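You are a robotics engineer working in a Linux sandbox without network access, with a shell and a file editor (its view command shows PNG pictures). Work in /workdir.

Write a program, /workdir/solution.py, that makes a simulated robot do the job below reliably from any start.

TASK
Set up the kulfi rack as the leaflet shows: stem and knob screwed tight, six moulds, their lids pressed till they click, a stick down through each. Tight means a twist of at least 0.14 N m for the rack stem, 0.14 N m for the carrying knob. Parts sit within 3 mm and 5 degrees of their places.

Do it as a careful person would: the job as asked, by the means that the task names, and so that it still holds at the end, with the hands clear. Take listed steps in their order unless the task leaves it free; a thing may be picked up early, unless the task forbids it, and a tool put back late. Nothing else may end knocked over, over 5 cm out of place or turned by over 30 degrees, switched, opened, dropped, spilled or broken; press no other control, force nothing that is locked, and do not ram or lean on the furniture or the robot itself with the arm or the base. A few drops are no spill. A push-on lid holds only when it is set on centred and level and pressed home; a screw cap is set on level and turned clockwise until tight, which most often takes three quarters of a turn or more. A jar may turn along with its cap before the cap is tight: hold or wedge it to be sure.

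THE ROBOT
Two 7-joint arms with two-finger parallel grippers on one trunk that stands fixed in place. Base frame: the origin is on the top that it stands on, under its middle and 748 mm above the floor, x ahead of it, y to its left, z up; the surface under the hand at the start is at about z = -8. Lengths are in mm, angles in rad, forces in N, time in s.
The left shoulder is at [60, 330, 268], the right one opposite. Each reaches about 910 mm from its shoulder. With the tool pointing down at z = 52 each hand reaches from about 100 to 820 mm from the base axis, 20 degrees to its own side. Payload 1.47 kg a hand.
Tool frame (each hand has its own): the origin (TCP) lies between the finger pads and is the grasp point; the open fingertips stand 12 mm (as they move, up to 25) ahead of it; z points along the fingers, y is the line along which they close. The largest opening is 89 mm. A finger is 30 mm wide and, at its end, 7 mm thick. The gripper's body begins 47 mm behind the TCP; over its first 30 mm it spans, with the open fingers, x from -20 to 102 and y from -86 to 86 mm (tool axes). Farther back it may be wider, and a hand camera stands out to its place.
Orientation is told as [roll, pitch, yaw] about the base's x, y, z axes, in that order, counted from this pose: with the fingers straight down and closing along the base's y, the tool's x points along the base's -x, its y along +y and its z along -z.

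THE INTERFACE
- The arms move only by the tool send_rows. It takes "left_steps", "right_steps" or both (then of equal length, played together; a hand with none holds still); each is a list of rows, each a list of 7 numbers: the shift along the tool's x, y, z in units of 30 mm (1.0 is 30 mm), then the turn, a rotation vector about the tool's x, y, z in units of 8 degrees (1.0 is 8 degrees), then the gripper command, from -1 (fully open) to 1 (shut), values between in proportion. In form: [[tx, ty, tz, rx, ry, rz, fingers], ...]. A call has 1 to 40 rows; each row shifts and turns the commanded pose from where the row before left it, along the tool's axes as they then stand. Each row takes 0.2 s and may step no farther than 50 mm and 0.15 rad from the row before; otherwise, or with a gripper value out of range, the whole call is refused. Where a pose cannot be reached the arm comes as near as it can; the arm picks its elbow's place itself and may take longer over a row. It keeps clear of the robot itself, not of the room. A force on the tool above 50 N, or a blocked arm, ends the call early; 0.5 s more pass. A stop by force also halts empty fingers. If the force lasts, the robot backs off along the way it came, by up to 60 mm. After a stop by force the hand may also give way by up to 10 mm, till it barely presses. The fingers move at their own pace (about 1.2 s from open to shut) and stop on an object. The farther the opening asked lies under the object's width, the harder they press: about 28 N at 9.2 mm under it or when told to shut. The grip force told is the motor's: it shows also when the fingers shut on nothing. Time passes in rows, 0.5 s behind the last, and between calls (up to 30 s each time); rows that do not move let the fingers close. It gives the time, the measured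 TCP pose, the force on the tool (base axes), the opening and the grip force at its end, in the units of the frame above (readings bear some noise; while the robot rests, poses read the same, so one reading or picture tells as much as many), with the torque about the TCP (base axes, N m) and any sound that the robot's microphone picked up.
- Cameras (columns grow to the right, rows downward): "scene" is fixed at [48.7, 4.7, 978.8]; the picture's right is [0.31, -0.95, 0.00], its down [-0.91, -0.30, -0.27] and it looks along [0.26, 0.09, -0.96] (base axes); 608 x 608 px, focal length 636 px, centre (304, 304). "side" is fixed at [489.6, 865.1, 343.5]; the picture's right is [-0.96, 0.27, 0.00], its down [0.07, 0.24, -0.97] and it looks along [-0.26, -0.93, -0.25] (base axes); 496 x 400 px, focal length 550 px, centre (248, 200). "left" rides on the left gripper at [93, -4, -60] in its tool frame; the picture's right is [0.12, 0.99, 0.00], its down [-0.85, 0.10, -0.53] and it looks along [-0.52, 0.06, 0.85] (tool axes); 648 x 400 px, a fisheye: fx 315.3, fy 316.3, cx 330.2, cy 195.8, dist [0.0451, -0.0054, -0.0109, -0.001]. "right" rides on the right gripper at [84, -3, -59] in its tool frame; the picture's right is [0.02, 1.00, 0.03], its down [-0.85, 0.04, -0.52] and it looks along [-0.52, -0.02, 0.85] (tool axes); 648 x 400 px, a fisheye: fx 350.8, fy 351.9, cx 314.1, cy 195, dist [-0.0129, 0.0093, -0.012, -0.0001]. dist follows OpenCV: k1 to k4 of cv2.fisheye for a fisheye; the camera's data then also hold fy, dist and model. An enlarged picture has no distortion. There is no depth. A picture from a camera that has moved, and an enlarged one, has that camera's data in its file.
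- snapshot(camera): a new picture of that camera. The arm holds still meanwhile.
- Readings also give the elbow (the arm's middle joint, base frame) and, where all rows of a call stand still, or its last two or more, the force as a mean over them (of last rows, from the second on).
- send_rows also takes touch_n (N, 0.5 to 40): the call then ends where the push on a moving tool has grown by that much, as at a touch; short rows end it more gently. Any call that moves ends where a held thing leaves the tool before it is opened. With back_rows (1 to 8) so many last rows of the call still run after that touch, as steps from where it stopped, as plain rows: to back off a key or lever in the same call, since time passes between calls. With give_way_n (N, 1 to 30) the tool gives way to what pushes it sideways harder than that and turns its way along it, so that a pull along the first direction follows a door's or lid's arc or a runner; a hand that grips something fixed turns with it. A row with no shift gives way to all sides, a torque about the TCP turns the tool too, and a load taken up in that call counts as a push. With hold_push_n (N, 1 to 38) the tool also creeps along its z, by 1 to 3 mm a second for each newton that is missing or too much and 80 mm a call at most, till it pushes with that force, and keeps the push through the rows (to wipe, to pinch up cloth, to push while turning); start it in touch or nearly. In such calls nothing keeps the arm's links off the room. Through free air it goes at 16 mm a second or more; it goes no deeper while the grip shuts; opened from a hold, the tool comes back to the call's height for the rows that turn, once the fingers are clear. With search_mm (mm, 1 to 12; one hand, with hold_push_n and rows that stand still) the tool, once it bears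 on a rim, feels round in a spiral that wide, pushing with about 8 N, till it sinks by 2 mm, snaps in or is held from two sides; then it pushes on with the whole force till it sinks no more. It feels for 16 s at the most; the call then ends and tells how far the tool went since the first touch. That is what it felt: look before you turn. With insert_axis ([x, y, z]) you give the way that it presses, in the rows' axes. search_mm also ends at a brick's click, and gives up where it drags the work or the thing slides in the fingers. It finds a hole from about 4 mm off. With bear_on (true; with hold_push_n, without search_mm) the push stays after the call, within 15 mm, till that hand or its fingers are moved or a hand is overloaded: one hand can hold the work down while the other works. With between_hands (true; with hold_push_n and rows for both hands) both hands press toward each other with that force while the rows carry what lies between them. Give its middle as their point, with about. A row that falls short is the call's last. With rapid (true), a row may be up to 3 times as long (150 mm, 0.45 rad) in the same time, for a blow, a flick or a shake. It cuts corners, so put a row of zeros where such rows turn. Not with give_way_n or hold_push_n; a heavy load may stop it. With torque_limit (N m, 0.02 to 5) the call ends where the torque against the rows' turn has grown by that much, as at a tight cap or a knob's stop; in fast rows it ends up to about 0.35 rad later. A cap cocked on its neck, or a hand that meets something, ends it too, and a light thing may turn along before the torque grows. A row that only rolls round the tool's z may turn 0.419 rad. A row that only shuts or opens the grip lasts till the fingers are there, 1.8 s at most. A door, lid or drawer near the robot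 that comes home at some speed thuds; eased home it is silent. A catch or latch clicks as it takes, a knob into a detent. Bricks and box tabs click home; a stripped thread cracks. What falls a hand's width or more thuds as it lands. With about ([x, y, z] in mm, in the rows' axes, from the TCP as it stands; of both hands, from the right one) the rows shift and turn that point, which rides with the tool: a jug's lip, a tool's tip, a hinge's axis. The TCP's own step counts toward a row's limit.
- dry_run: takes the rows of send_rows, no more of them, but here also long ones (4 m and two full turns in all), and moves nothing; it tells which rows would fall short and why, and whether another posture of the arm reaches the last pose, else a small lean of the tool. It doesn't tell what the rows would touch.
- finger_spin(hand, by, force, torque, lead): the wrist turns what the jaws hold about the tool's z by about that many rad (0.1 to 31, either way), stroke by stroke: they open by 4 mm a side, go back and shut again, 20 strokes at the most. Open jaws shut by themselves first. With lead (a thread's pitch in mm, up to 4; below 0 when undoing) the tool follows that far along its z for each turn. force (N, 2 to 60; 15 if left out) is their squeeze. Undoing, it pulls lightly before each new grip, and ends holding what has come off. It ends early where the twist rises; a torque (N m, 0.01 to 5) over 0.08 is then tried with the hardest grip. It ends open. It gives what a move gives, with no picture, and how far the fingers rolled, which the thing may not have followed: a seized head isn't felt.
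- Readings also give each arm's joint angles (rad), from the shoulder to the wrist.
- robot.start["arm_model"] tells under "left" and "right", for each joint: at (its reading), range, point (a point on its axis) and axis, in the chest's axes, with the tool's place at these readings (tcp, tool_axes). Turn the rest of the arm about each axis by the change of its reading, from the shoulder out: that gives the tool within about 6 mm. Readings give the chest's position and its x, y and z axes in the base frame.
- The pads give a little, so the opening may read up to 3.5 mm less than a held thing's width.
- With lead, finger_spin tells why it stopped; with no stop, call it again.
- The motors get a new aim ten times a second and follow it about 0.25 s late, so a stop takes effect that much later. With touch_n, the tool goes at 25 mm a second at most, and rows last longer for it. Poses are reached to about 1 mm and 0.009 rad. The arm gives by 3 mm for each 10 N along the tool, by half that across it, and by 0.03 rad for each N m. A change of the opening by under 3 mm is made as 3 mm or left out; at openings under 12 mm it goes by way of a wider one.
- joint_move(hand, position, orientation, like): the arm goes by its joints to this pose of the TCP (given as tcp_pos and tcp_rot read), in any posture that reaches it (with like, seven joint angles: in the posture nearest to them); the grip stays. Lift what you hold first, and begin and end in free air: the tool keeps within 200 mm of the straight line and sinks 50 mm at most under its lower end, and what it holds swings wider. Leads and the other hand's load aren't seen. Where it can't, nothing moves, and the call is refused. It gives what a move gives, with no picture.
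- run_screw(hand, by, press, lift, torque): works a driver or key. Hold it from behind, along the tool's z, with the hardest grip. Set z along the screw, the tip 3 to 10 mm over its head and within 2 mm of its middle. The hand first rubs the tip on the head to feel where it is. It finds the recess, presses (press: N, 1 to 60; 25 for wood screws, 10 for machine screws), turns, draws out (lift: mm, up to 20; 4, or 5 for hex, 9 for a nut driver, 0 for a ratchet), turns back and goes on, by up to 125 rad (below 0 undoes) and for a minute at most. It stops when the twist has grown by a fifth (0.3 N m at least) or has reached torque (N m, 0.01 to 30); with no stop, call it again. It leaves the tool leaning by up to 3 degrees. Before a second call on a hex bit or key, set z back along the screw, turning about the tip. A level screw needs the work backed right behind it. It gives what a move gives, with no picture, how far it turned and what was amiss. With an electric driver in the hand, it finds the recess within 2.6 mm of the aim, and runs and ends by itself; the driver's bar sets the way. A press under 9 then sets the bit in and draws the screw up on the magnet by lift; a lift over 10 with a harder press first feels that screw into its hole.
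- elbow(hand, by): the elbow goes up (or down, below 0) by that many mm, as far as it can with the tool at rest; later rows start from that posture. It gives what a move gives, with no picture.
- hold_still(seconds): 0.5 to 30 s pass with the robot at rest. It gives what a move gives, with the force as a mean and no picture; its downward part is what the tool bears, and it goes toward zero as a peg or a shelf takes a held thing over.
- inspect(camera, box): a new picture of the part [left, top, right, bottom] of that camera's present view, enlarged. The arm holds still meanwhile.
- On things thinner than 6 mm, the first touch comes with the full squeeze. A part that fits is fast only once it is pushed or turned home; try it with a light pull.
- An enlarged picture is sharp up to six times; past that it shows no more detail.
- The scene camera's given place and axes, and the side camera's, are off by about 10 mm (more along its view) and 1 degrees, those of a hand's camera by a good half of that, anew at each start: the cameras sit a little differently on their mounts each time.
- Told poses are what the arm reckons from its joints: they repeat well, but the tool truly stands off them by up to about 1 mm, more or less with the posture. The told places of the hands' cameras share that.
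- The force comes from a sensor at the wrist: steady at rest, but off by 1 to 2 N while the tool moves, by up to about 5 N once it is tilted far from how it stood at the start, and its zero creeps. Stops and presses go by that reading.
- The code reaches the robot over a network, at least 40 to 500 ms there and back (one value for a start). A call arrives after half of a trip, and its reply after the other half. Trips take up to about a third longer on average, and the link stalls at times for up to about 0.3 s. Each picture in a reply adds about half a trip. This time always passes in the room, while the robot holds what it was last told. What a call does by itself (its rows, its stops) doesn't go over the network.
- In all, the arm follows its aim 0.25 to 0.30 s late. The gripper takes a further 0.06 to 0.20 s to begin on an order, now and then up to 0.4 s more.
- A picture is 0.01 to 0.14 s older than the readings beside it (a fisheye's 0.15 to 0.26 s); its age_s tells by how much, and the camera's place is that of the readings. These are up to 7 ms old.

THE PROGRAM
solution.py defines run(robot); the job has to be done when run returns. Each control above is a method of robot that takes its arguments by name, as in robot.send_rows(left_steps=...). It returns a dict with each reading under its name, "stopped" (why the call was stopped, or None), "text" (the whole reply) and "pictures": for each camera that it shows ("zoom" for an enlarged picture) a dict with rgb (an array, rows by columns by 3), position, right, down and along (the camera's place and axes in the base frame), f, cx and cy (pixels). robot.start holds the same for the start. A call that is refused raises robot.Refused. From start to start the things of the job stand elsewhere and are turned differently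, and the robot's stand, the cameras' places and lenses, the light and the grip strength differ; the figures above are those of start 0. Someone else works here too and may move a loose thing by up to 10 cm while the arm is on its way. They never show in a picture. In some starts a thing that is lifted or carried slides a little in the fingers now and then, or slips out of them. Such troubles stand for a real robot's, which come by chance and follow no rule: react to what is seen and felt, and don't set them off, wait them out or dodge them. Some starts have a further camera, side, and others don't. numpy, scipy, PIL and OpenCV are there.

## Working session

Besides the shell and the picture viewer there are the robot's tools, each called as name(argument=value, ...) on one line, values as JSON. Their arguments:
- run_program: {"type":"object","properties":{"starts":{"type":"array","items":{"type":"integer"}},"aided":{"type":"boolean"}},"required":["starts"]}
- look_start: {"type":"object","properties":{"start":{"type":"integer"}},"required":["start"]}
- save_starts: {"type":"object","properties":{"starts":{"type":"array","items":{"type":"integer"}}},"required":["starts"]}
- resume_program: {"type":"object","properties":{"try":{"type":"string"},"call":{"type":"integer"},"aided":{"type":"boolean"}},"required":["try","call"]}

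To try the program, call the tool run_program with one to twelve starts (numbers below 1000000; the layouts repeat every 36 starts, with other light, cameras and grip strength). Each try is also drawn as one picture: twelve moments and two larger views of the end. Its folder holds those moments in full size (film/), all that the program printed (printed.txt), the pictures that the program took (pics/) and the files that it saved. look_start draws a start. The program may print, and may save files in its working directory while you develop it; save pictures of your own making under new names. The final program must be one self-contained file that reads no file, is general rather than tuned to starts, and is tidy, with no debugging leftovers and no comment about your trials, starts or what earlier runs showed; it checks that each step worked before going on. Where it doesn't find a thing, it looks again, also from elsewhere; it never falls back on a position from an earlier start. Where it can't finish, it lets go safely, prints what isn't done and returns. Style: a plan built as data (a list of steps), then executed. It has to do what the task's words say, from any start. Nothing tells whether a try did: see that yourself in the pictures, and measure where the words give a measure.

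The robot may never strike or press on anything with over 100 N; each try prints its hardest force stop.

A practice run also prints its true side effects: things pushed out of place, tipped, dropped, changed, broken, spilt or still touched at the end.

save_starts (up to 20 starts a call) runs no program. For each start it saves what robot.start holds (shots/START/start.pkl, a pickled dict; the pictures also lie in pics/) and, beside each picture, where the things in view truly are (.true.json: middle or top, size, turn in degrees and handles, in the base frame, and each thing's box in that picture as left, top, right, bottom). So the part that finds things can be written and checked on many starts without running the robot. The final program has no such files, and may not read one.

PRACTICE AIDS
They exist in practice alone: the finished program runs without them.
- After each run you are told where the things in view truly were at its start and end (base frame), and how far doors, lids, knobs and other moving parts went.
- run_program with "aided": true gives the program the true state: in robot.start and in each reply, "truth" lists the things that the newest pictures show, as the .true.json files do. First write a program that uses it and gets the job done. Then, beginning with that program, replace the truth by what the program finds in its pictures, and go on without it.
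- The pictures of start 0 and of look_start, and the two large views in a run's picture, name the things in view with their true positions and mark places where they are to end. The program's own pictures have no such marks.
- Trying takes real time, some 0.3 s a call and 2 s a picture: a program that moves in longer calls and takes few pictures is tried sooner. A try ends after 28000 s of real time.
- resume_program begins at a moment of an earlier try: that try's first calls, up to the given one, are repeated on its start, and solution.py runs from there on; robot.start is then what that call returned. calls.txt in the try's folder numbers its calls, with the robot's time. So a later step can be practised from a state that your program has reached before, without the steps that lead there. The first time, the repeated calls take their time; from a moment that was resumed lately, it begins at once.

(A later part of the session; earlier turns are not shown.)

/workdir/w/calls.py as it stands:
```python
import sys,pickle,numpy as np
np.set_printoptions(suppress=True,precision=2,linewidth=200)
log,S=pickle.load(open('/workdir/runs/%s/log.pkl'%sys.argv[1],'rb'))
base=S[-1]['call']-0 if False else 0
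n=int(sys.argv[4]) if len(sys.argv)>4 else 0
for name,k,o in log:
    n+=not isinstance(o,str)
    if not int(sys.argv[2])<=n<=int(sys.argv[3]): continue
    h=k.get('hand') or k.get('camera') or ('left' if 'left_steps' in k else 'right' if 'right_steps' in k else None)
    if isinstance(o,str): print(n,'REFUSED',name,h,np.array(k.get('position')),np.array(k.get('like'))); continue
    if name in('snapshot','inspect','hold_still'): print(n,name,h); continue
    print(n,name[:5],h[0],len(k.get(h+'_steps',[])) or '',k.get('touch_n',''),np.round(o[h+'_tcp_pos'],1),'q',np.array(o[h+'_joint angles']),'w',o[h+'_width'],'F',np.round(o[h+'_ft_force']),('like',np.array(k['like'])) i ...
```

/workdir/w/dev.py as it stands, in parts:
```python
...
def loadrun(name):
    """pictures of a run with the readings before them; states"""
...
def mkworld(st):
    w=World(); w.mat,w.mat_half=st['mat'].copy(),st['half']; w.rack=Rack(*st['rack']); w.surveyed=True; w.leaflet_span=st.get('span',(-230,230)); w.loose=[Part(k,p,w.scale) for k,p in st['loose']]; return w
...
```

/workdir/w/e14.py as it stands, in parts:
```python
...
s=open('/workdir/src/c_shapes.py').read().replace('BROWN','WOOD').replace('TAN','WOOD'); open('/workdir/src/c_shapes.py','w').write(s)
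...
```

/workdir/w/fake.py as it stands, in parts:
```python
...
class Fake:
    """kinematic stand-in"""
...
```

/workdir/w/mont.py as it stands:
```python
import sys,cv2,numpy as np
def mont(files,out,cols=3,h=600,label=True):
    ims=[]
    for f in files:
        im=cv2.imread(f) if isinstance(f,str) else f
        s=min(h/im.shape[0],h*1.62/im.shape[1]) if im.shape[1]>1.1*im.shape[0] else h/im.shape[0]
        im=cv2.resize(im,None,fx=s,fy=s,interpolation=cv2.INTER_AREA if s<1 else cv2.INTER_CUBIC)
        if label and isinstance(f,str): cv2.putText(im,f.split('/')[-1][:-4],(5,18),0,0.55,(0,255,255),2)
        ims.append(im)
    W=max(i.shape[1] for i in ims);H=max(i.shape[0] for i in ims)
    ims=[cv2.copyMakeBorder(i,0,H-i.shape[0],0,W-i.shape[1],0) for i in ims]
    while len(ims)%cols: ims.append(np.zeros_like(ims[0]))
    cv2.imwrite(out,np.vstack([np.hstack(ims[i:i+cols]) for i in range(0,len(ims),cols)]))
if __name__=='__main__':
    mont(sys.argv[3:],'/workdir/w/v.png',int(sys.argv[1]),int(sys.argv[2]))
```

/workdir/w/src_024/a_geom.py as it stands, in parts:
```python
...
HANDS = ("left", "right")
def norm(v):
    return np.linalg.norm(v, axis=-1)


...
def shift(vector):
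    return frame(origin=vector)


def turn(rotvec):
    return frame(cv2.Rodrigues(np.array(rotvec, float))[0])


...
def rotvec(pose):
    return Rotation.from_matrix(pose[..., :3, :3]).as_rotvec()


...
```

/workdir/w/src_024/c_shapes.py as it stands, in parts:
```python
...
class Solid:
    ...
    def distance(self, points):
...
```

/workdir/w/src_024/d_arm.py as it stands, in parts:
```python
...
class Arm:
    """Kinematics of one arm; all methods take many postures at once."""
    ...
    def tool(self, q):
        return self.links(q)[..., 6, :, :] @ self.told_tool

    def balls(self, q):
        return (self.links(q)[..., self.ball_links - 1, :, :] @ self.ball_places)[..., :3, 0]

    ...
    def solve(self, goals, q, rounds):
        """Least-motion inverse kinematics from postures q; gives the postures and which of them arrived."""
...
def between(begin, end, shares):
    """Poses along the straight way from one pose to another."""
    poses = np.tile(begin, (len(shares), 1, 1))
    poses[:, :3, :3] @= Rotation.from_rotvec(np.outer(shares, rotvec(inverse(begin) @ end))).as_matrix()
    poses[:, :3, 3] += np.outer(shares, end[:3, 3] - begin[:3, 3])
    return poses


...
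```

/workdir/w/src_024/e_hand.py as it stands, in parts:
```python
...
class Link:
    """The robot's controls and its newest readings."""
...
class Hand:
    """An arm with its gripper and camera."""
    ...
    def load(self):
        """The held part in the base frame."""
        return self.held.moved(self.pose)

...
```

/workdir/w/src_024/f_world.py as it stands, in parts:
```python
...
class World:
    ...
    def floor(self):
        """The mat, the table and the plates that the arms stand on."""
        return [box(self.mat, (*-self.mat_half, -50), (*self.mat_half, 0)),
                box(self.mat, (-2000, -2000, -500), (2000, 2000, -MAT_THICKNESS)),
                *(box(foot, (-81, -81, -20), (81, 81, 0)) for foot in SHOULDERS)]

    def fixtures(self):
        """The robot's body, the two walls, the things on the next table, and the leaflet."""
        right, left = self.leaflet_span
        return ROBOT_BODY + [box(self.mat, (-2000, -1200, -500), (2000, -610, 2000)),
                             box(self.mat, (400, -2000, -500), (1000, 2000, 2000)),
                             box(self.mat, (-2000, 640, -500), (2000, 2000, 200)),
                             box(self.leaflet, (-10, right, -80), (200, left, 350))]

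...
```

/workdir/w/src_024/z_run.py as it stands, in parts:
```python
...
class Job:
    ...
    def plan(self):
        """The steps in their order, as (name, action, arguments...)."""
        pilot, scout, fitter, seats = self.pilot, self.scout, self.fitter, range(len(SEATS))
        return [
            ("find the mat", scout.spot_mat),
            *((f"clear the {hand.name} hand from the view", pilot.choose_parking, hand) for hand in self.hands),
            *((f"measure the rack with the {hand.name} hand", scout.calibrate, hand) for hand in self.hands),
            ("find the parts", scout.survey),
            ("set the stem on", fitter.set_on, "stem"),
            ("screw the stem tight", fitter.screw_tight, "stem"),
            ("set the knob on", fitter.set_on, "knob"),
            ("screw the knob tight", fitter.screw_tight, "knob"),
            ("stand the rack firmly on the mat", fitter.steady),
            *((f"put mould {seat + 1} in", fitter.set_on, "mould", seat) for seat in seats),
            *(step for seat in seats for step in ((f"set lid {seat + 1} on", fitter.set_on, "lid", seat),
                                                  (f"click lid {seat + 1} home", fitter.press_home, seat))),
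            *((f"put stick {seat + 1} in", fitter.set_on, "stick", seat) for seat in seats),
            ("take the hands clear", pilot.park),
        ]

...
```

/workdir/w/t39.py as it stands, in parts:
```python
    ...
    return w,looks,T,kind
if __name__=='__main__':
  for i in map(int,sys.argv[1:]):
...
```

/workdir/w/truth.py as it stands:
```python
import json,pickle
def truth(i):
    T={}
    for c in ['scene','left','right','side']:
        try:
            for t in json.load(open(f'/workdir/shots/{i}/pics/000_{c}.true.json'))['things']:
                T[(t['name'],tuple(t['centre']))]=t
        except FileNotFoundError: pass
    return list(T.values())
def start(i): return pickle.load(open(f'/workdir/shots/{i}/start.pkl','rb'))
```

```bash
cd /workdir/w && python calls.py 024_start99 60 68 | cut -c1-200; python calls.py 024_start126 392 400 | cut -c1-200; grep -v '^\s*$' ../runs/024_start126/printed.txt | grep -v "fallen.*False$" | cut -c1-130 | awk 'NR>12' | head -90
```

```text
60 joint r   [ 165.7 -231.5  448.5] q [ 0.73 -0.23  0.23  1.87 -0.2   2.63 -1.03] w 88.9 F [-0. -1. -2.]  
61 joint r   [ 303.2 -178.1  468.1] q [ 1.01  0.    0.14  1.72 -0.85  2.47 -0.32] w 88.9 F [ 1.  1. -3.]  
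62 joint r   [ 298.8 -270.1  536.5] q [ 1.29 -0.26 -0.15  1.92 -1.15  2.56 -0.02] w 88.9 F [ 1.  1. -4.]  
63 joint r   [ 248.5 -284.1  425.8] q [ 2.14 -0.69 -0.42  2.61 -1.05  2.72  1.91] w 88.9 F [ 3.  1. -3.]  
64 joint r   [470.7 -14.2 375.2] q [ 2.41 -0.91 -1.04  1.96 -1.3   1.53  2.52] w 88.9 F [2. 1. 0.]  
65 joint r   [272.2 -43.3 432.6] q [ 2.3  -1.08 -0.68  2.02 -0.68  1.65  1.47] w 88.9 F [ 0. -1.  1.] ('like', array([ 2.59, -1.34, -0.3 ,  2.07, -0.24,  1.75,  0.72])) stopped (right hand): the arm w
66 send_ r 3  [272.7 -42.7 536.6] q [ 2.39 -0.85 -0.65  1.6  -0.59  1.85  1.4 ] w 88.9 F [ 0. -1.  1.]  
67 joint r   [342.5 -30.7 252.9] q [ 1.56 -0.18 -0.47  2.18 -0.55  1.29  2.02] w 88.9 F [ 1.  1. -1.]  
68 hold_still None
392 snapshot right
393 joint r   [180.6 179.7 258.8] q [ 0.46  0.03  0.75  2.01  0.45  0.95 -1.28] w 49.1 F [-1. -0. -0.]  
394 hold_still None
395 snapshot right
396 joint r   [ 535.6 -441.5  524.6] q [ 1.6  -0.1  -1.57  1.25 -0.4   1.68 -2.19] w 49.1 F [-1. -1. -0.]  
397 send_ r 2  [ 536.7 -441.6  484.8] q [ 1.36 -0.24 -1.22  1.43 -0.54  1.62 -2.06] w 49.1 F [-0. -0. -0.]  stopped in row 2 (right hand): the arm was blocked (forearm 
398 joint r   [ 518.5 -114.5  133.9] q [ 1.08  0.28 -0.67  2.05  0.2   0.87 -1.41] w 49.1 F [-0. -0. -0.]  
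399 send_ r 1  [ 517.8 -114.6   94.4] q [ 1.04  0.35 -0.63  2.08  0.27  0.77 -1.44] w 49.1 F [-0. -0.  0.]  
400 hold_still None
   examine lid [416.2 -53.5   6.8] tilt 0.2 moved [ 0.4 -0.4  0.3] share 0.72 True
   examine knob [ 517.5 -114.9   13.4] tilt 0.1 moved [ 0.3 -0.6 -0.7] share 0.90 True
   examine stem [517.6 -46.2  56.1] tilt 0.2 moved [-0.5  0.5  3. ] share 0.65 True
survey [ 490.8 -173.3   17.8] None right ['stick block', 'stem block', 'lid', 'mould', 'stick']
   examine lid [ 443.6 -217.4    7.9] tilt 6.2 moved [0.8 0.8 1.3] share 0.72 True
survey [ 320.9 -166.9   17.8] None right ['stick block', 'stem block', 'lid', 'mould', 'stick']
   examine lid [ 236.1 -118.9    5.9] tilt 0.3 moved [ 0.1 -0.4 -0.1] share 0.77 True
survey [ 161.  -160.9   17.8] None right ['stick block', 'stem block', 'lid', 'mould', 'stick']
   examine lid [168.1 -80.1  -1.4] tilt 0.4 moved [ 0.3 -0.2  0.8] share 0.77 True
   examine lid [  52.3 -135.4   -2.4] tilt 0.3 moved [ 0.  -0.1 -0.2] share 0.75 True
survey [167.7  18.9  17.8] None right ['stick block', 'stem block', 'lid', 'mould', 'stick']
survey [327.6  13.   17.8] None right ['stick block', 'stem block', 'lid', 'mould', 'stick']
   examine lid [354.1 -25.2   6.1] tilt 0.2 moved [ 0.2 -0.1 -0.1] share 0.83 True
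survey [504.2 186.5  17.8] None right ['stick block', 'stem block', 'mould', 'stick']
   examine stick block [530.1 173.1  12.4] tilt 0.1 moved [ 0.5 -0.3 -0.1] share 0.91 True
   examine mould [463.  169.4  37.5] tilt 0.3 moved [0.6 0.1 0.6] share 0.96 True
survey [334.3 192.8  17.8] None right ['stem block', 'mould']
survey [510.9 366.4  17.8] None left ['stem block', 'mould']
survey [341.1 372.7  17.8] None left ['stem block', 'mould']
   examine mould [314.2 345.8  37.9] tilt 0.0 moved [0.  0.4 0.3] share 0.97 True
   examine mould [377.9 390.5  37.7] tilt 0.5 moved [-0.4  0.1  0.6] share 0.98 True
   examine mould [224.2 459.7  29.6] tilt 0.5 moved [0.9 0.  0.3] share 0.92 True
   examine mould [206.7 345.4  29.3] tilt 0.5 moved [ 0.1 -0.3  0.2] share 0.96 True
survey [181.2 378.7  17.8] None left ['stem block', 'mould']
survey [174.4 198.8  17.8] None left ['stem block', 'mould']
   fallen mould False [109.9 229.   10.6] [ 1.  -0.1 -0. ] score 0.18 True
   examine mould [109.5 228.4  10.6] tilt 90.4 moved [-0.3 -0.4 -0.1] share 0.12 False
   fallen mould False [188.9 232.    9. ] [-1.   0.1  0. ] score 0.12 True
   examine mould [187.8 234.5   9. ] tilt 89.0 moved [-1.   4.1 -0. ] share 0.23 False
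   fallen mould False [ 180.5 -279.2    8.6] [-1.  0. -0.] score 0.12 True
   examine mould [ 184.4 -279.4    8.5] tilt 90.5 moved [4.  0.1 0.2] share 0.05 False
   fallen mould False [ 102.  -270.4    9.8] [ 1.  -0.   0.1] score 0.11 True
   examine mould [ 103.4 -274.9   10.3] tilt 86.7 moved [ 1.4 -5.7  0.7] share 0.09 False
   fallen mould False [515.5 -58.6  17.7] [-0.5  0.9 -0. ] score 0.10 True
   examine mould [516.5 -59.1  17.8] tilt 90.3 moved [ 1.3 -0.4  0.3] share 0.16 False
   fallen mould False [102.1 278.1   8.8] [ 1. -0. -0.] score 0.09 True
   examine mould [103.8 279.9   8.9] tilt 89.8 moved [1.7 2.6 0.5] share 0.12 False
   fallen mould False [187.4 197.7  11.1] [-1.  0.  0.] score 0.09 True
   examine mould [187.2 197.5  10.9] tilt 88.8 moved [-0.2 -1.3 -0. ] share 0.36 False
   fallen mould False [182.4 268.4   8.6] [1.  0.  0.1] score 0.08 True
survey [ 22.  241.8  17.8] None right ['stem block', 'mould']
survey [  9.8 -17.9  17.8] None right ['stem block', 'mould']
   examine stem block [ -69.6 -147.5    2.6] tilt 0.1 moved [-0.  -1.   0.3] share 0.10 False
survey [ 183.1 -376.4   17.8] None right ['stem block', 'mould']
survey [ 422.8 -387.7   17.8] None right ['stem block', 'mould']
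survey [ 647.8 -288.2   17.8] None right ['stem block', 'mould']
survey [682.6 451.   17.8] None left ['stem block', 'mould']
survey [468.  571.2  17.8] None left ['stem block', 'mould']
survey [228.2 582.5  17.8] None left ['stem block', 'mould']
   fallen mould False [187.7 214.9  10.2] [-1.   0.1  0. ] score 0.16 True
   examine mould [185.7 213.8   9.9] tilt 88.6 moved [-2.  -1.9 -0.1] share 0.25 False
   fallen mould False [108.9 222.5  10.2] [ 1.  -0.1  0. ] score 0.14 True
   examine mould [109.3 224.4  10.2] tilt 89.8 moved [0.4 2.  0.1] share 0.15 False
   fallen mould False [ 122.4 -359.2    6.8] [-0.1 -1.   0.1] score 0.10 True
   examine mould [ 127.6 -359.2    6. ] tilt 86.6 moved [ 5.5 -0.  -0.8] share 0.05 False
   fallen mould False [-62.8  63.8  10.5] [-0.1 -1.   0.1] score 0.09 True
  #171 REFUSED joint_move it found no way there; nothing moved
  #172 REFUSED joint_move it found no way there; nothing moved
  #173 REFUSED joint_move it found no way there; nothing moved
   examine mould [-59.9  63.4  10.9] tilt 85.5 moved [ 1.5 -0.3  0.2] share 0.04 False
   fallen mould False [187.4 197.7  11.1] [-1.  0.  0.] score 0.09 True
   examine mould [186.6 198.   11.1] tilt 88.8 moved [-0.9 -0.5  0. ] share 0.27 False
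   fallen mould False [ 122.2 -359.6    6.2] [-0.1 -1.   0.1] score 0.09 True
   examine mould [ 127.2 -359.7    5.5] tilt 87.0 moved [ 5.5 -0.1 -0.8] share 0.05 False
   fallen mould False [-61.3 106.3   9.9] [-0.1 -1.   0.1] score 0.09 True
   examine mould [-60.8 106.2   9.8] tilt 85.9 moved [ 0.2 -0.1 -0. ] share 0.04 False
   fallen mould False [109.7 213.4   9.9] [1. 0. 0.] score 0.08 True
   examine mould [110.6 214.1   9.9] tilt 87.8 moved [0.9 0.3 0.1] share 0.05 False
survey [497.5   6.6  17.8] None left ['stem block', 'mould']
survey [ 490.8 -173.3   17.8] None left ['stem block', 'mould']
survey [ 320.9 -166.9   17.8] None left ['stem block', 'mould']
survey [ 161.  -160.9   17.8] None left ['stem block', 'mould']
survey [167.7  18.9  17.8] None left ['stem block', 'mould']
survey [327.6  13.   17.8] None left ['stem block', 'mould']
survey [504.2 186.5  17.8] None left ['stem block', 'mould']
survey [334.3 192.8  17.8] None left ['stem block', 'mould']
survey [510.9 366.4  17.8] None left ['stem block', 'mould']
survey [341.1 372.7  17.8] None left ['stem block', 'mould']
survey [181.2 378.7  17.8] None left ['stem block', 'mould']
survey [174.4 198.8  17.8] None left ['stem block', 'mould']
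   fallen mould False [187.7 214.   12.2] [-1.  0.  0.] score 0.15 True
   examine mould [186.7 212.6  11.9] tilt 88.1 moved [-1.  -2.2 -0. ] share 0.24 False
   fallen mould False [503.9 -42.   15.5] [ 0.9  0.5 -0. ] score 0.14 True
   examine mould [502.7 -43.1  15.4] tilt 89.9 moved [-0.5 -2.4  0.1] share 0.12 False
   fallen mould False [109.  224.1  10. ] [ 1. -0.  0.] score 0.12 True
   examine mould [110.1 224.7  10.1] tilt 89.3 moved [ 1.1  0.2 -0. ] share 0.17 False
   fallen mould False [530.3 -48.    8. ] [-0.9 -0.5  0. ] score 0.11 True
   examine mould [533.9 -50.8   8. ] tilt 89.7 moved [ 2.2 -0.4  0.1] share 0.24 False
   fallen mould False [167.8 195.2  10. ] [0.1 1.  0. ] score 0.09 True
   examine mould [165.5 194.9  10. ] tilt 87.3 moved [-2.2 -0.3 -0. ] share 0.20 False
```

```bash
cd /workdir/w && sed -n 1,14p ../src/d_arm.py; cat > t44.py <<'E'
from dev import *
def arms(run):
    P,S,L=loadrun(run); return P,S,L
from fake import Fake
def gaps(run,hand,qs,layout):
    P,S,L=loadrun(run); st=[s for s in S if s['tag']=='find the parts'][0]; w=mkworld(st); A=Arm(Fake(layout).start,hand)
    print('mat',w.mat[:3,3],np.degrees(rotvec(w.mat)),w.mat_half,w.leaflet_span,'first',S[0]['mat'][:3,3],np.degrees(rotvec(S[0]['mat'])),S[0]['half'],'parked',st['hands'][HANDS.index(hand)]['parked'])
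    for q in qs:
        q=np.array(q); B=A.balls(q); F=w.fixtures()+w.floor()
        G=np.array([s.distance(B)-A.ball_radii for s in F]); G[:,:4]=999
        o=np.dstack(np.unravel_index(np.argsort(G,None),G.shape))[0][:3]
        print(q,A.tool(q)[:3,3],[(int(i),int(A.ball_links[j]),round(G[i,j]),B[j].round()) for i,j in o])
if __name__=='__main__':
  gaps('024_start126','right',[(1.6,-0.1,-1.57,1.25,-0.4,1.68,-2.19),(1.36,-0.24,-1.22,1.43,-0.54,1.62,-2.06)],18)
  gaps('024_start99','right',[(2.41,-0.91,-1.04,1.96,-1.3,1.53,2.52),(2.3,-1.08,-0.68,2.02,-0.68,1.65,1.47),(2.5,-1.12,-0.67,2.02,-0.77,1.64,1.6),(2.59,-1.34,-0.3,2.07,-0.24,1.75,0.72)],27)
E
python t44.py; grep -h -A3 "^65 \|^ *65" ../runs/024_start99/calls.txt | head; ls ../runs/024_start99/pics | head -5;  ls ../runs/024_start126/pics | head -5
```

```text
# ---------------------------------------------------------------- arms

FULL_OPENING, FINGER_WIDTH = 89.0, 30.0
ELBOW_RANGE = 0.72, 3.0     # an arm that is stretched or folded farther swings its elbow by itself
# Balls that cover an arm with its joints at zero: link, then x, y (inward), z from the shoulder, and radius.
ARM_BALLS = np.array([
    (1, 0, 0, -95, 52), (1, 0, 65, -50, 48), (1, 0, 75, 0, 52), (2, 0, 0, 0, 52), (2, 0, 0, 70, 52),
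    (2, 0, 0, 140, 54), (3, 0, 0, 190, 52), (3, 25, -60, 240, 52), (3, 52, -80, 293, 56), (4, 52, 0, 293, 52),
    (4, -25, 0, 380, 52), (4, -25, 0, 450, 50), (5, -25, 0, 495, 46), (5, -25, -55, 535, 36),
    (5, -25, -80, 580, 36), (5, -25, -70, 635, 50), (6, -25, 0, 635, 48), (6, -101, 0, 630, 46),
    (6, -101, 0, 690, 42), (6, -101, 0, 740, 40)], float)

mat [395.46  94.12  -2.16] [ 0.   0.  -2.7] [168.99 371.96] (np.float64(-201.0), np.float64(225.0)) first [391.84  79.32   0.  ] [ 0.    0.   -2.15] [169.09 373.2 ] parked [ 1.74  0.28 -2.07  1.6   0.03  1.4  -2.43]
[ 1.6  -0.1  -1.57  1.25 -0.4   1.68 -2.19] [ 536.55 -440.74  525.17] [(9, 3, 10, array([ 115., -437.,  552.])), (9, 5, 33, array([ 407., -434.,  760.])), (9, 5, 35, array([ 354., -443.,  745.]))]
[ 1.36 -0.24 -1.22  1.43 -0.54  1.62 -2.06] [ 536.53 -442.2   486.22] [(9, 3, -21, array([ 109., -468.,  539.])), (9, 3, 9, array([  82., -440.,  490.])), (9, 5, 20, array([ 364., -459.,  717.]))]
mat [299.47  68.62   3.94] [  0.     0.   -13.64] [174.97 373.04] (np.float64(-221.0), np.float64(249.0)) first [287.3  80.1   0. ] [  0.     0.   -14.17] [175.08 374.24] parked [ 1.74  0.28 -2.05  2.2   0.03  1.4  -2.43]
[ 2.41 -0.91 -1.04  1.96 -1.3   1.53  2.52] [471.85 -14.29 376.56] [(9, 3, 43, array([ 172., -430.,  384.])), (9, 4, 52, array([ 251., -440.,  469.])), (9, 3, 59, array([ 254., -434.,  384.]))]
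[ 2.3  -1.08 -0.68  2.02 -0.68  1.65  1.47] [272.15 -42.27 433.31] [(9, 4, 5, array([ 244., -487.,  442.])), (9, 3, 19, array([ 172., -455.,  357.])), (9, 3, 39, array([ 306., -463.,  397.]))]
[ 2.5  -1.12 -0.67  2.02 -0.77  1.64  1.6 ] [235.29  -3.32 441.91] [(9, 3, 47, array([ 197., -432.,  351.])), (9, 4, 47, array([ 277., -451.,  433.])), (9, 2, 63, array([ 161., -405.,  329.]))]
[ 2.59 -1.34 -0.3   2.07 -0.24  1.75  0.72] [  54.85 -154.85  519.4 ] [(9, 4, 44, array([ 302., -461.,  384.])), (9, 3, 57, array([ 218., -427.,  311.])), (9, 2, 70, array([ 176., -401.,  300.]))]
65 135.2 s joint_move
66 137.9 s send_rows
67 140.8 s joint_move
68 142.2 s hold_still
--
650 1297.2 s send_rows
651 1299.4 s joint_move
652 1300.7 s hold_still
653 1301.2 s inspect
654 1304.9 s send_rows
000_left.json
000_left.png
000_right.json
000_right.png
000_scene.json
000_left.json
000_left.png
000_right.json
000_right.png
000_scene.json
```

```bash
cd /workdir/w && cat > t45.py <<'E'
from dev import *
from fake import Fake
import re
rob=Fake(0); link=Link(rob); H={n:Hand(link,n) for n in HANDS}
rows=[]
for d in sorted(glob.glob('/workdir/runs/02[0-4]*')+glob.glob('/workdir/runs/01[89]*')):
    try: L,S=pickle.load(open(d+'/log.pkl','rb'))
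    except Exception: continue
    last=None; n=0
    for name,k,o in L:
        n+=not isinstance(o,str)
        h=k.get('hand') or ('left' if 'left_steps' in k else 'right' if 'right_steps' in k else None)
        if last and name=='joint_move':
            ot='left' if h=='right' else 'right'
            rows.append(dict(run=d[-11:],n=n,h=h,kind='refused' if isinstance(o,str) else 'jm',q0=np.array(last[h+'_joint angles']),like=np.array(k['like']),q=None if isinstance(o,str) else np.array(o[h+'_joint angles']),w=last[h+'_width'],qo=np.array(last[ot+'_joint angles'])))
        elif last and name=='send_rows' and not isinstance(o,str):
            ot='left' if h=='right' else 'right'
            m=re.search(r'row \d+: ([^;]*);',o['text'])
            rows.append(dict(run=d[-11:],n=n,h=h,kind=m.group(1) if m else 'rows',q0=np.array(last[h+'_joint angles']),q=np.array(o[h+'_joint angles']),w=o[h+'_width'],steps=np.array(k[h+'_steps']),qo=np.array(last[ot+'_joint angles']),stopped=o['stopped']))
        if not isinstance(o,str) and 'left_tcp_pos' in o: last=o
pickle.dump(rows,open('moves.pkl','wb'))
from collections import Counter
print(Counter(r['kind'] for r in rows))
J=[r for r in rows if r['kind']=='jm']
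dev=np.array([norm(H[r['h']].arm.balls(r['q'])-H[r['h']].arm.balls(r['like'])).max() for r in J])
print(np.percentile(dev,[50,90,95,98,99,99.5,100]),(dev>15).sum(),len(dev))
R=[r for r in rows if r['kind']=='rows']
D=[]
for r in R:
    A=H[r['h']].arm; q=r['q0'][None]
    for p in between(A.tool(r['q0']),A.tool(r['q']),np.array([0.34,0.67,1])): q,_=A.solve(p[None],q,2)
    D.append(norm(A.balls(q[0])-A.balls(r['q'])).max())
D=np.array(D); print(np.percentile(D,[50,90,95,98,99,99.5,99.9,100]),(D>15).sum(),len(D))
for k in np.argsort(-D)[:25]: r=R[k]; print(r['run'],r['n'],r['h'],round(D[k]),r['q0'],r['q'],len(r['steps']))
E
OMP_NUM_THREADS=1 python t45.py
```

```text
Counter({'rows': 16089, 'jm': 7625, "the arm would meet the robot's body": 777, 'refused': 153, 'the arm is stretched': 6, 'the arm would meet the other arm': 3})
[  3.32  11.73  15.19  19.98  26.18  53.04 467.48] 396 7625
[  0.25   2.59  17.16 117.55 236.24 318.19 389.13 416.65] 838 16089
024_start84 171 right 417 [ 1.77 -1.25 -0.77  2.7  -0.72  1.57 -2.33] [ 0.51 -0.85  0.18  2.77  0.14  1.23  1.89] 14
024_start84 191 right 415 [ 1.66 -1.16 -0.73  2.72 -0.66  1.49 -1.91] [ 0.48 -0.85  0.2   2.77  0.16  1.22  1.98] 13
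024_start84 179 right 414 [ 1.66 -1.16 -0.72  2.72 -0.65  1.49 -1.91] [ 0.49 -0.85  0.19  2.77  0.15  1.22  1.98] 13
024_start84 175 right 414 [ 1.66 -1.16 -0.72  2.72 -0.65  1.49 -1.91] [ 0.49 -0.85  0.19  2.77  0.15  1.22  1.98] 13
024_start84 183 right 413 [ 1.66 -1.16 -0.73  2.72 -0.65  1.49 -1.91] [ 0.5  -0.85  0.19  2.77  0.15  1.22  1.98] 13
024_start84 187 right 413 [ 1.66 -1.16 -0.73  2.72 -0.66  1.49 -1.91] [ 0.5  -0.85  0.18  2.77  0.15  1.22  1.98] 13
024_start84 203 right 411 [ 1.64 -1.15 -0.72  2.73 -0.65  1.47 -1.92] [ 0.48 -0.85  0.2   2.78  0.17  1.21  1.97] 13
024_start84 195 right 411 [ 1.64 -1.15 -0.72  2.73 -0.65  1.47 -1.92] [ 0.48 -0.85  0.2   2.78  0.16  1.22  1.97] 13
024_start84 199 right 410 [ 1.64 -1.15 -0.72  2.73 -0.65  1.47 -1.92] [ 0.48 -0.85  0.2   2.78  0.16  1.21  1.97] 13
020_start48 193 right 392 [ 0.02 -1.    0.58  2.75  0.49  1.34  2.  ] [ 1.22 -0.92 -0.43  2.76 -0.35  1.27 -1.99] 13
020_start48 197 right 392 [ 0.04 -0.99  0.56  2.75  0.48  1.33  1.91] [ 1.21 -0.91 -0.42  2.77 -0.35  1.26 -1.98] 13
020_start48 172 right 391 [ 0.06 -0.98  0.54  2.75  0.46  1.32  1.88] [ 1.2  -0.92 -0.41  2.76 -0.34  1.26 -1.94] 13
024_start84 173 right 391 [ 0.51 -0.85  0.18  2.77  0.14  1.22  1.88] [ 1.66 -1.16 -0.72  2.72 -0.65  1.49 -1.91] 13
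020_start48 176 right 391 [ 0.03 -0.99  0.56  2.75  0.48  1.34  1.97] [ 1.19 -0.91 -0.4   2.76 -0.33  1.26 -1.94] 13
024_start84 181 right 389 [ 0.49 -0.85  0.19  2.77  0.15  1.22  1.98] [ 1.66 -1.16 -0.73  2.72 -0.65  1.49 -1.91] 13
024_start84 177 right 389 [ 0.49 -0.86  0.19  2.77  0.15  1.22  1.98] [ 1.66 -1.16 -0.73  2.72 -0.65  1.49 -1.91] 13
020_start48 205 right 389 [ 0.05 -0.98  0.56  2.76  0.47  1.32  1.93] [ 1.21 -0.92 -0.43  2.77 -0.35  1.26 -1.99] 13
020_start48 189 right 389 [ 0.07 -0.98  0.54  2.75  0.46  1.32  1.85] [ 1.2  -0.91 -0.41  2.76 -0.34  1.26 -2.  ] 13
024_start84 185 right 388 [ 0.5  -0.85  0.18  2.77  0.15  1.22  1.98] [ 1.66 -1.16 -0.73  2.72 -0.66  1.49 -1.91] 13
024_start84 189 right 388 [ 0.5  -0.85  0.18  2.77  0.15  1.22  1.98] [ 1.66 -1.16 -0.73  2.72 -0.66  1.49 -1.91] 13
020_start48 201 right 387 [ 0.05 -0.98  0.55  2.75  0.47  1.32  1.93] [ 1.2  -0.91 -0.41  2.77 -0.35  1.26 -2.  ] 13
020_start48 170 right 387 [ 1.33 -0.96 -0.51  2.75 -0.43  1.31 -2.34] [ 0.06 -0.98  0.54  2.75  0.46  1.32  1.88] 14
020_start48 209 right 387 [ 0.04 -0.98  0.56  2.75  0.48  1.32  1.93] [ 1.19 -0.91 -0.41  2.77 -0.34  1.25 -2.  ] 13
024_start84 193 right 386 [ 0.48 -0.85  0.2   2.77  0.16  1.22  1.98] [ 1.64 -1.15 -0.73  2.73 -0.65  1.47 -1.93] 13
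024_start84 201 right 386 [ 0.48 -0.86  0.2   2.78  0.16  1.21  1.97] [ 1.64 -1.15 -0.73  2.73 -0.65  1.47 -1.92] 13
```

```bash
cd /workdir/w && cat > t46.py <<'E'
from dev import *
from fake import Fake
rob=Fake(0); link=Link(rob); H={n:Hand(link,n) for n in HANDS}
rows=pickle.load(open('moves.pkl','rb'))
def predict(r):
    A=H[r['h']].arm; q=r['q0'][None]; p=A.tool(r['q0'])
    for s in r['steps']:
        p=p@shift(s[:3]*30)@turn(s[3:6]*np.radians(8)); q,_=A.solve(p[None],q,2)
    return q[0]
if __name__=='__main__':
  R=[r for r in rows if r['kind']=='rows' and not r['stopped'] and np.abs(r['steps'][:,:6]).sum()>0.5 and r['run'][:3].strip('/') in('021','024','22_','24_','022')]
  D=np.array([norm(H[r['h']].arm.balls(predict(r))-H[r['h']].arm.balls(r['q'])).max() for r in R])
  roll=np.array([abs(r['steps'][:,5].sum())>5 for r in R])
  for m in (roll,~roll):
    print(np.percentile(D[m],[50,90,95,98,99,99.5,99.9,100]),(D[m]>15).sum(),m.sum())
    for k in np.argsort(-D*m)[:12]: r=R[k]; print(r['run'],r['n'],r['h'],round(D[k]),r['q0'],r['q'],predict(r),(r['steps'][:,:3].sum(0)*30).round())
  E=np.array([norm(H[r['h']].arm.balls(r['q0'])-H[r['h']].arm.balls(r['q']))[:12].max() for r in R]); print('elbow travel in strokes',np.percentile(E[roll],[50,90,99,100]))
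E
OMP_NUM_THREADS=1 python t46.py
```

```text
[ 2.16  5.1   6.6   8.34 10.18 26.18 37.24 39.42] 4 584
024_start76 206 left 39 [ 0.43 -0.22  0.47  2.42  0.13  0.91 -2.34] [-0.43 -0.66  1.23  2.38  0.7   1.12  2.32] [-0.35 -0.53  1.17  2.39  0.58  1.05  2.4 ] [ 0.  0. -1.]
024_start76 210 left 36 [ 0.43 -0.22  0.48  2.43  0.13  0.91 -2.34] [-0.42 -0.64  1.22  2.39  0.68  1.1   2.33] [-0.34 -0.53  1.17  2.4   0.57  1.04  2.41] [ 0.  0. -1.]
024_start76 202 left 32 [ 0.42 -0.22  0.48  2.43  0.13  0.91 -2.34] [-0.43 -0.67  1.23  2.38  0.7   1.12  2.31] [-0.37 -0.57  1.19  2.39  0.61  1.06  2.38] [ 0.  0. -1.]
024_start76 198 left 26 [ 0.32 -0.24  0.58  2.42  0.17  0.92 -1.68] [-0.45 -0.68  1.23  2.38  0.71  1.13  2.31] [-0.39 -0.59  1.2   2.39  0.64  1.09  2.35] [ 0.  0. -1.]
022_start61 277 right 12 [ 0.65 -0.2   0.24  2.44  0.07  0.9  -2.59] [-0.04 -0.32  0.91  2.44  0.32  0.93  2.52] [ 0.03 -0.29  0.85  2.44  0.27  0.92  2.54] [0. 0. 2.]
022_start61 168 right 12 [ 0.1  -0.29  0.78  2.45  0.26  0.91 -2.76] [-0.63 -1.11  1.26  2.37  1.04  1.44  2.14] [-0.65 -1.15  1.26  2.36  1.06  1.48  2.12] [0. 0. 2.]
021_start60 135 left 10 [ 0.58 -0.42  0.26  2.66  0.13  0.9  -2.23] [-0.35 -0.9   1.09  2.59  0.83  1.23  2.2 ] [-0.33 -0.88  1.07  2.6   0.81  1.21  2.22] [ 0.  0. -1.]
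021_start58 166 right 9 [ 1.19  0.09 -0.16  2.05  0.02  1.01  2.76] [ 0.86  0.09  0.18  2.04 -0.02  1.01 -2.72] [ 0.98  0.09  0.05  2.05 -0.01  1.01 -2.73] [ 0.  0. -1.]
021_start60 131 left 9 [ 0.56 -0.43  0.28  2.66  0.14  0.9  -2.13] [-0.35 -0.91  1.09  2.59  0.83  1.24  2.2 ] [-0.33 -0.89  1.07  2.6   0.81  1.21  2.22] [ 0.  0. -1.]
024_start98 131 right 9 [ 0.79  0.07  0.18  2.2  -0.02  0.86  2.79] [ 0.69  0.07  0.27  2.2  -0.02  0.86 -2.71] [ 0.58  0.08  0.39  2.2  -0.04  0.87 -2.69] [ 0.  0. -1.]
024_start99 197 right 9 [ 1.2  -0.04  0.08  2.2   0.01  0.98 -2.79] [ 1.   -0.04  0.28  2.2   0.02  0.97  2.71] [ 1.11 -0.04  0.17  2.2   0.01  0.98  2.71] [0. 0. 2.]
021_start46 209 right 8 [ 0.63 -0.6  -0.03  2.71 -0.02  1.02 -2.12] [-0.41 -0.96  0.88  2.66  0.72  1.3   2.13] [-0.39 -0.94  0.87  2.67  0.7   1.28  2.14] [0. 0. 1.]
[  1.51   3.53   8.71  12.33  17.04  18.3   55.42 244.45] 85 5854
024_start76 121 left 244 [ 1.45 -0.74  0.6   2.22  0.02  1.7   1.84] [ 3.02 -0.58 -0.43  1.98 -0.44  2.04  2.52] [ 1.42 -0.69  0.58  2.02 -0.02  1.84  1.81] [ 21.  -1. -53.]
022_start67 1093 right 190 [ 1.83 -0.23 -1.79  0.95 -0.56  1.89 -2.15] [ 1.56  0.35 -2.16  1.61  0.14  1.4  -2.5 ] [ 1.04 -0.39 -1.01  1.57 -0.64  1.58 -1.96] [36. -7. 99.]
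022_start67 662 right 188 [ 1.8  -0.22 -1.78  0.97 -0.55  1.87 -2.16] [ 1.56  0.35 -2.16  1.61  0.13  1.4  -2.5 ] [ 1.03 -0.39 -1.01  1.57 -0.64  1.58 -1.97] [36. -7. 99.]
021_start41 449 right 187 [ 1.84 -0.24 -1.8   0.95 -0.57  1.89 -2.15] [ 1.58  0.34 -2.17  1.6   0.11  1.41 -2.48] [ 1.04 -0.4  -1.01  1.56 -0.65  1.59 -1.95] [37. -7. 99.]
024_start99 76 right 73 [ 0.05 -0.72  0.67  2.42  0.33  1.79  2.95] [-0.35 -0.75  0.69  1.84  0.28  2.3   2.72] [-0.   -0.6   0.56  1.86  0.22  2.24  2.98] [  77.   -2. -157.]
021_start55 490 right 58 [ 0.98  0.43 -1.03  2.38  0.31  0.77 -0.88] [ 1.57  0.16 -1.64  2.32 -0.    1.03 -0.68] [ 1.51 -0.04 -1.55  2.31 -0.21  1.05 -0.51] [-25.   0. -97.]
024_start79 530 right 55 [ 0.14 -0.59 -1.08  2.9  -0.19  0.91 -2.87] [ 0.39 -0.62 -1.42  2.9  -0.39  0.8  -2.78] [ 0.3  -0.46 -1.25  2.92 -0.13  0.75 -2.97] [-11. -10.  29.]
022_start61 62 right 48 [ 0.46 -0.97  0.06  2.41 -0.09  2.06  2.89] [ 0.29 -1.06  0.17  2.64 -0.03  1.9   2.78] [ 0.47 -1.04  0.07  2.64 -0.08  1.9   2.91] [-25.   4.  65.]
022_start71 559 right 43 [ 1.18  0.4  -0.98  2.39  0.38  0.62 -1.32] [ 1.8   0.09 -1.63  2.33 -0.04  0.87 -1.04] [ 1.7  -0.06 -1.52  2.33 -0.22  0.89 -0.9 ] [-13.   1. -99.]
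024_start76 526 left 43 [ 0.53 -0.29 -1.49  2.79  0.9   1.19 -2.63] [ 0.92 -0.45 -1.9   2.77  0.83  1.01 -2.68] [ 1.08 -0.33 -2.03  2.76  0.93  1.1  -2.76] [-37.   1.  13.]
024_start84 567 right 32 [ 0.04 -0.37 -1.42  2.61 -0.19  1.62 -2.75] [ 0.37 -0.41 -1.78  2.62 -0.25  1.5  -2.72] [ 0.42 -0.31 -1.82  2.63 -0.19  1.47 -2.81] [-34.   3.  21.]
024_start84 573 right 31 [ 0.6  -0.61 -2.1   2.6  -0.43  1.35 -2.64] [ 0.05 -0.46 -1.45  2.61 -0.23  1.63 -2.73] [ 0.01 -0.36 -1.4   2.61 -0.17  1.61 -2.81] [ 85.  -3. -54.]
elbow travel in strokes [ 57.82 236.9  303.23 335.9 ]
```

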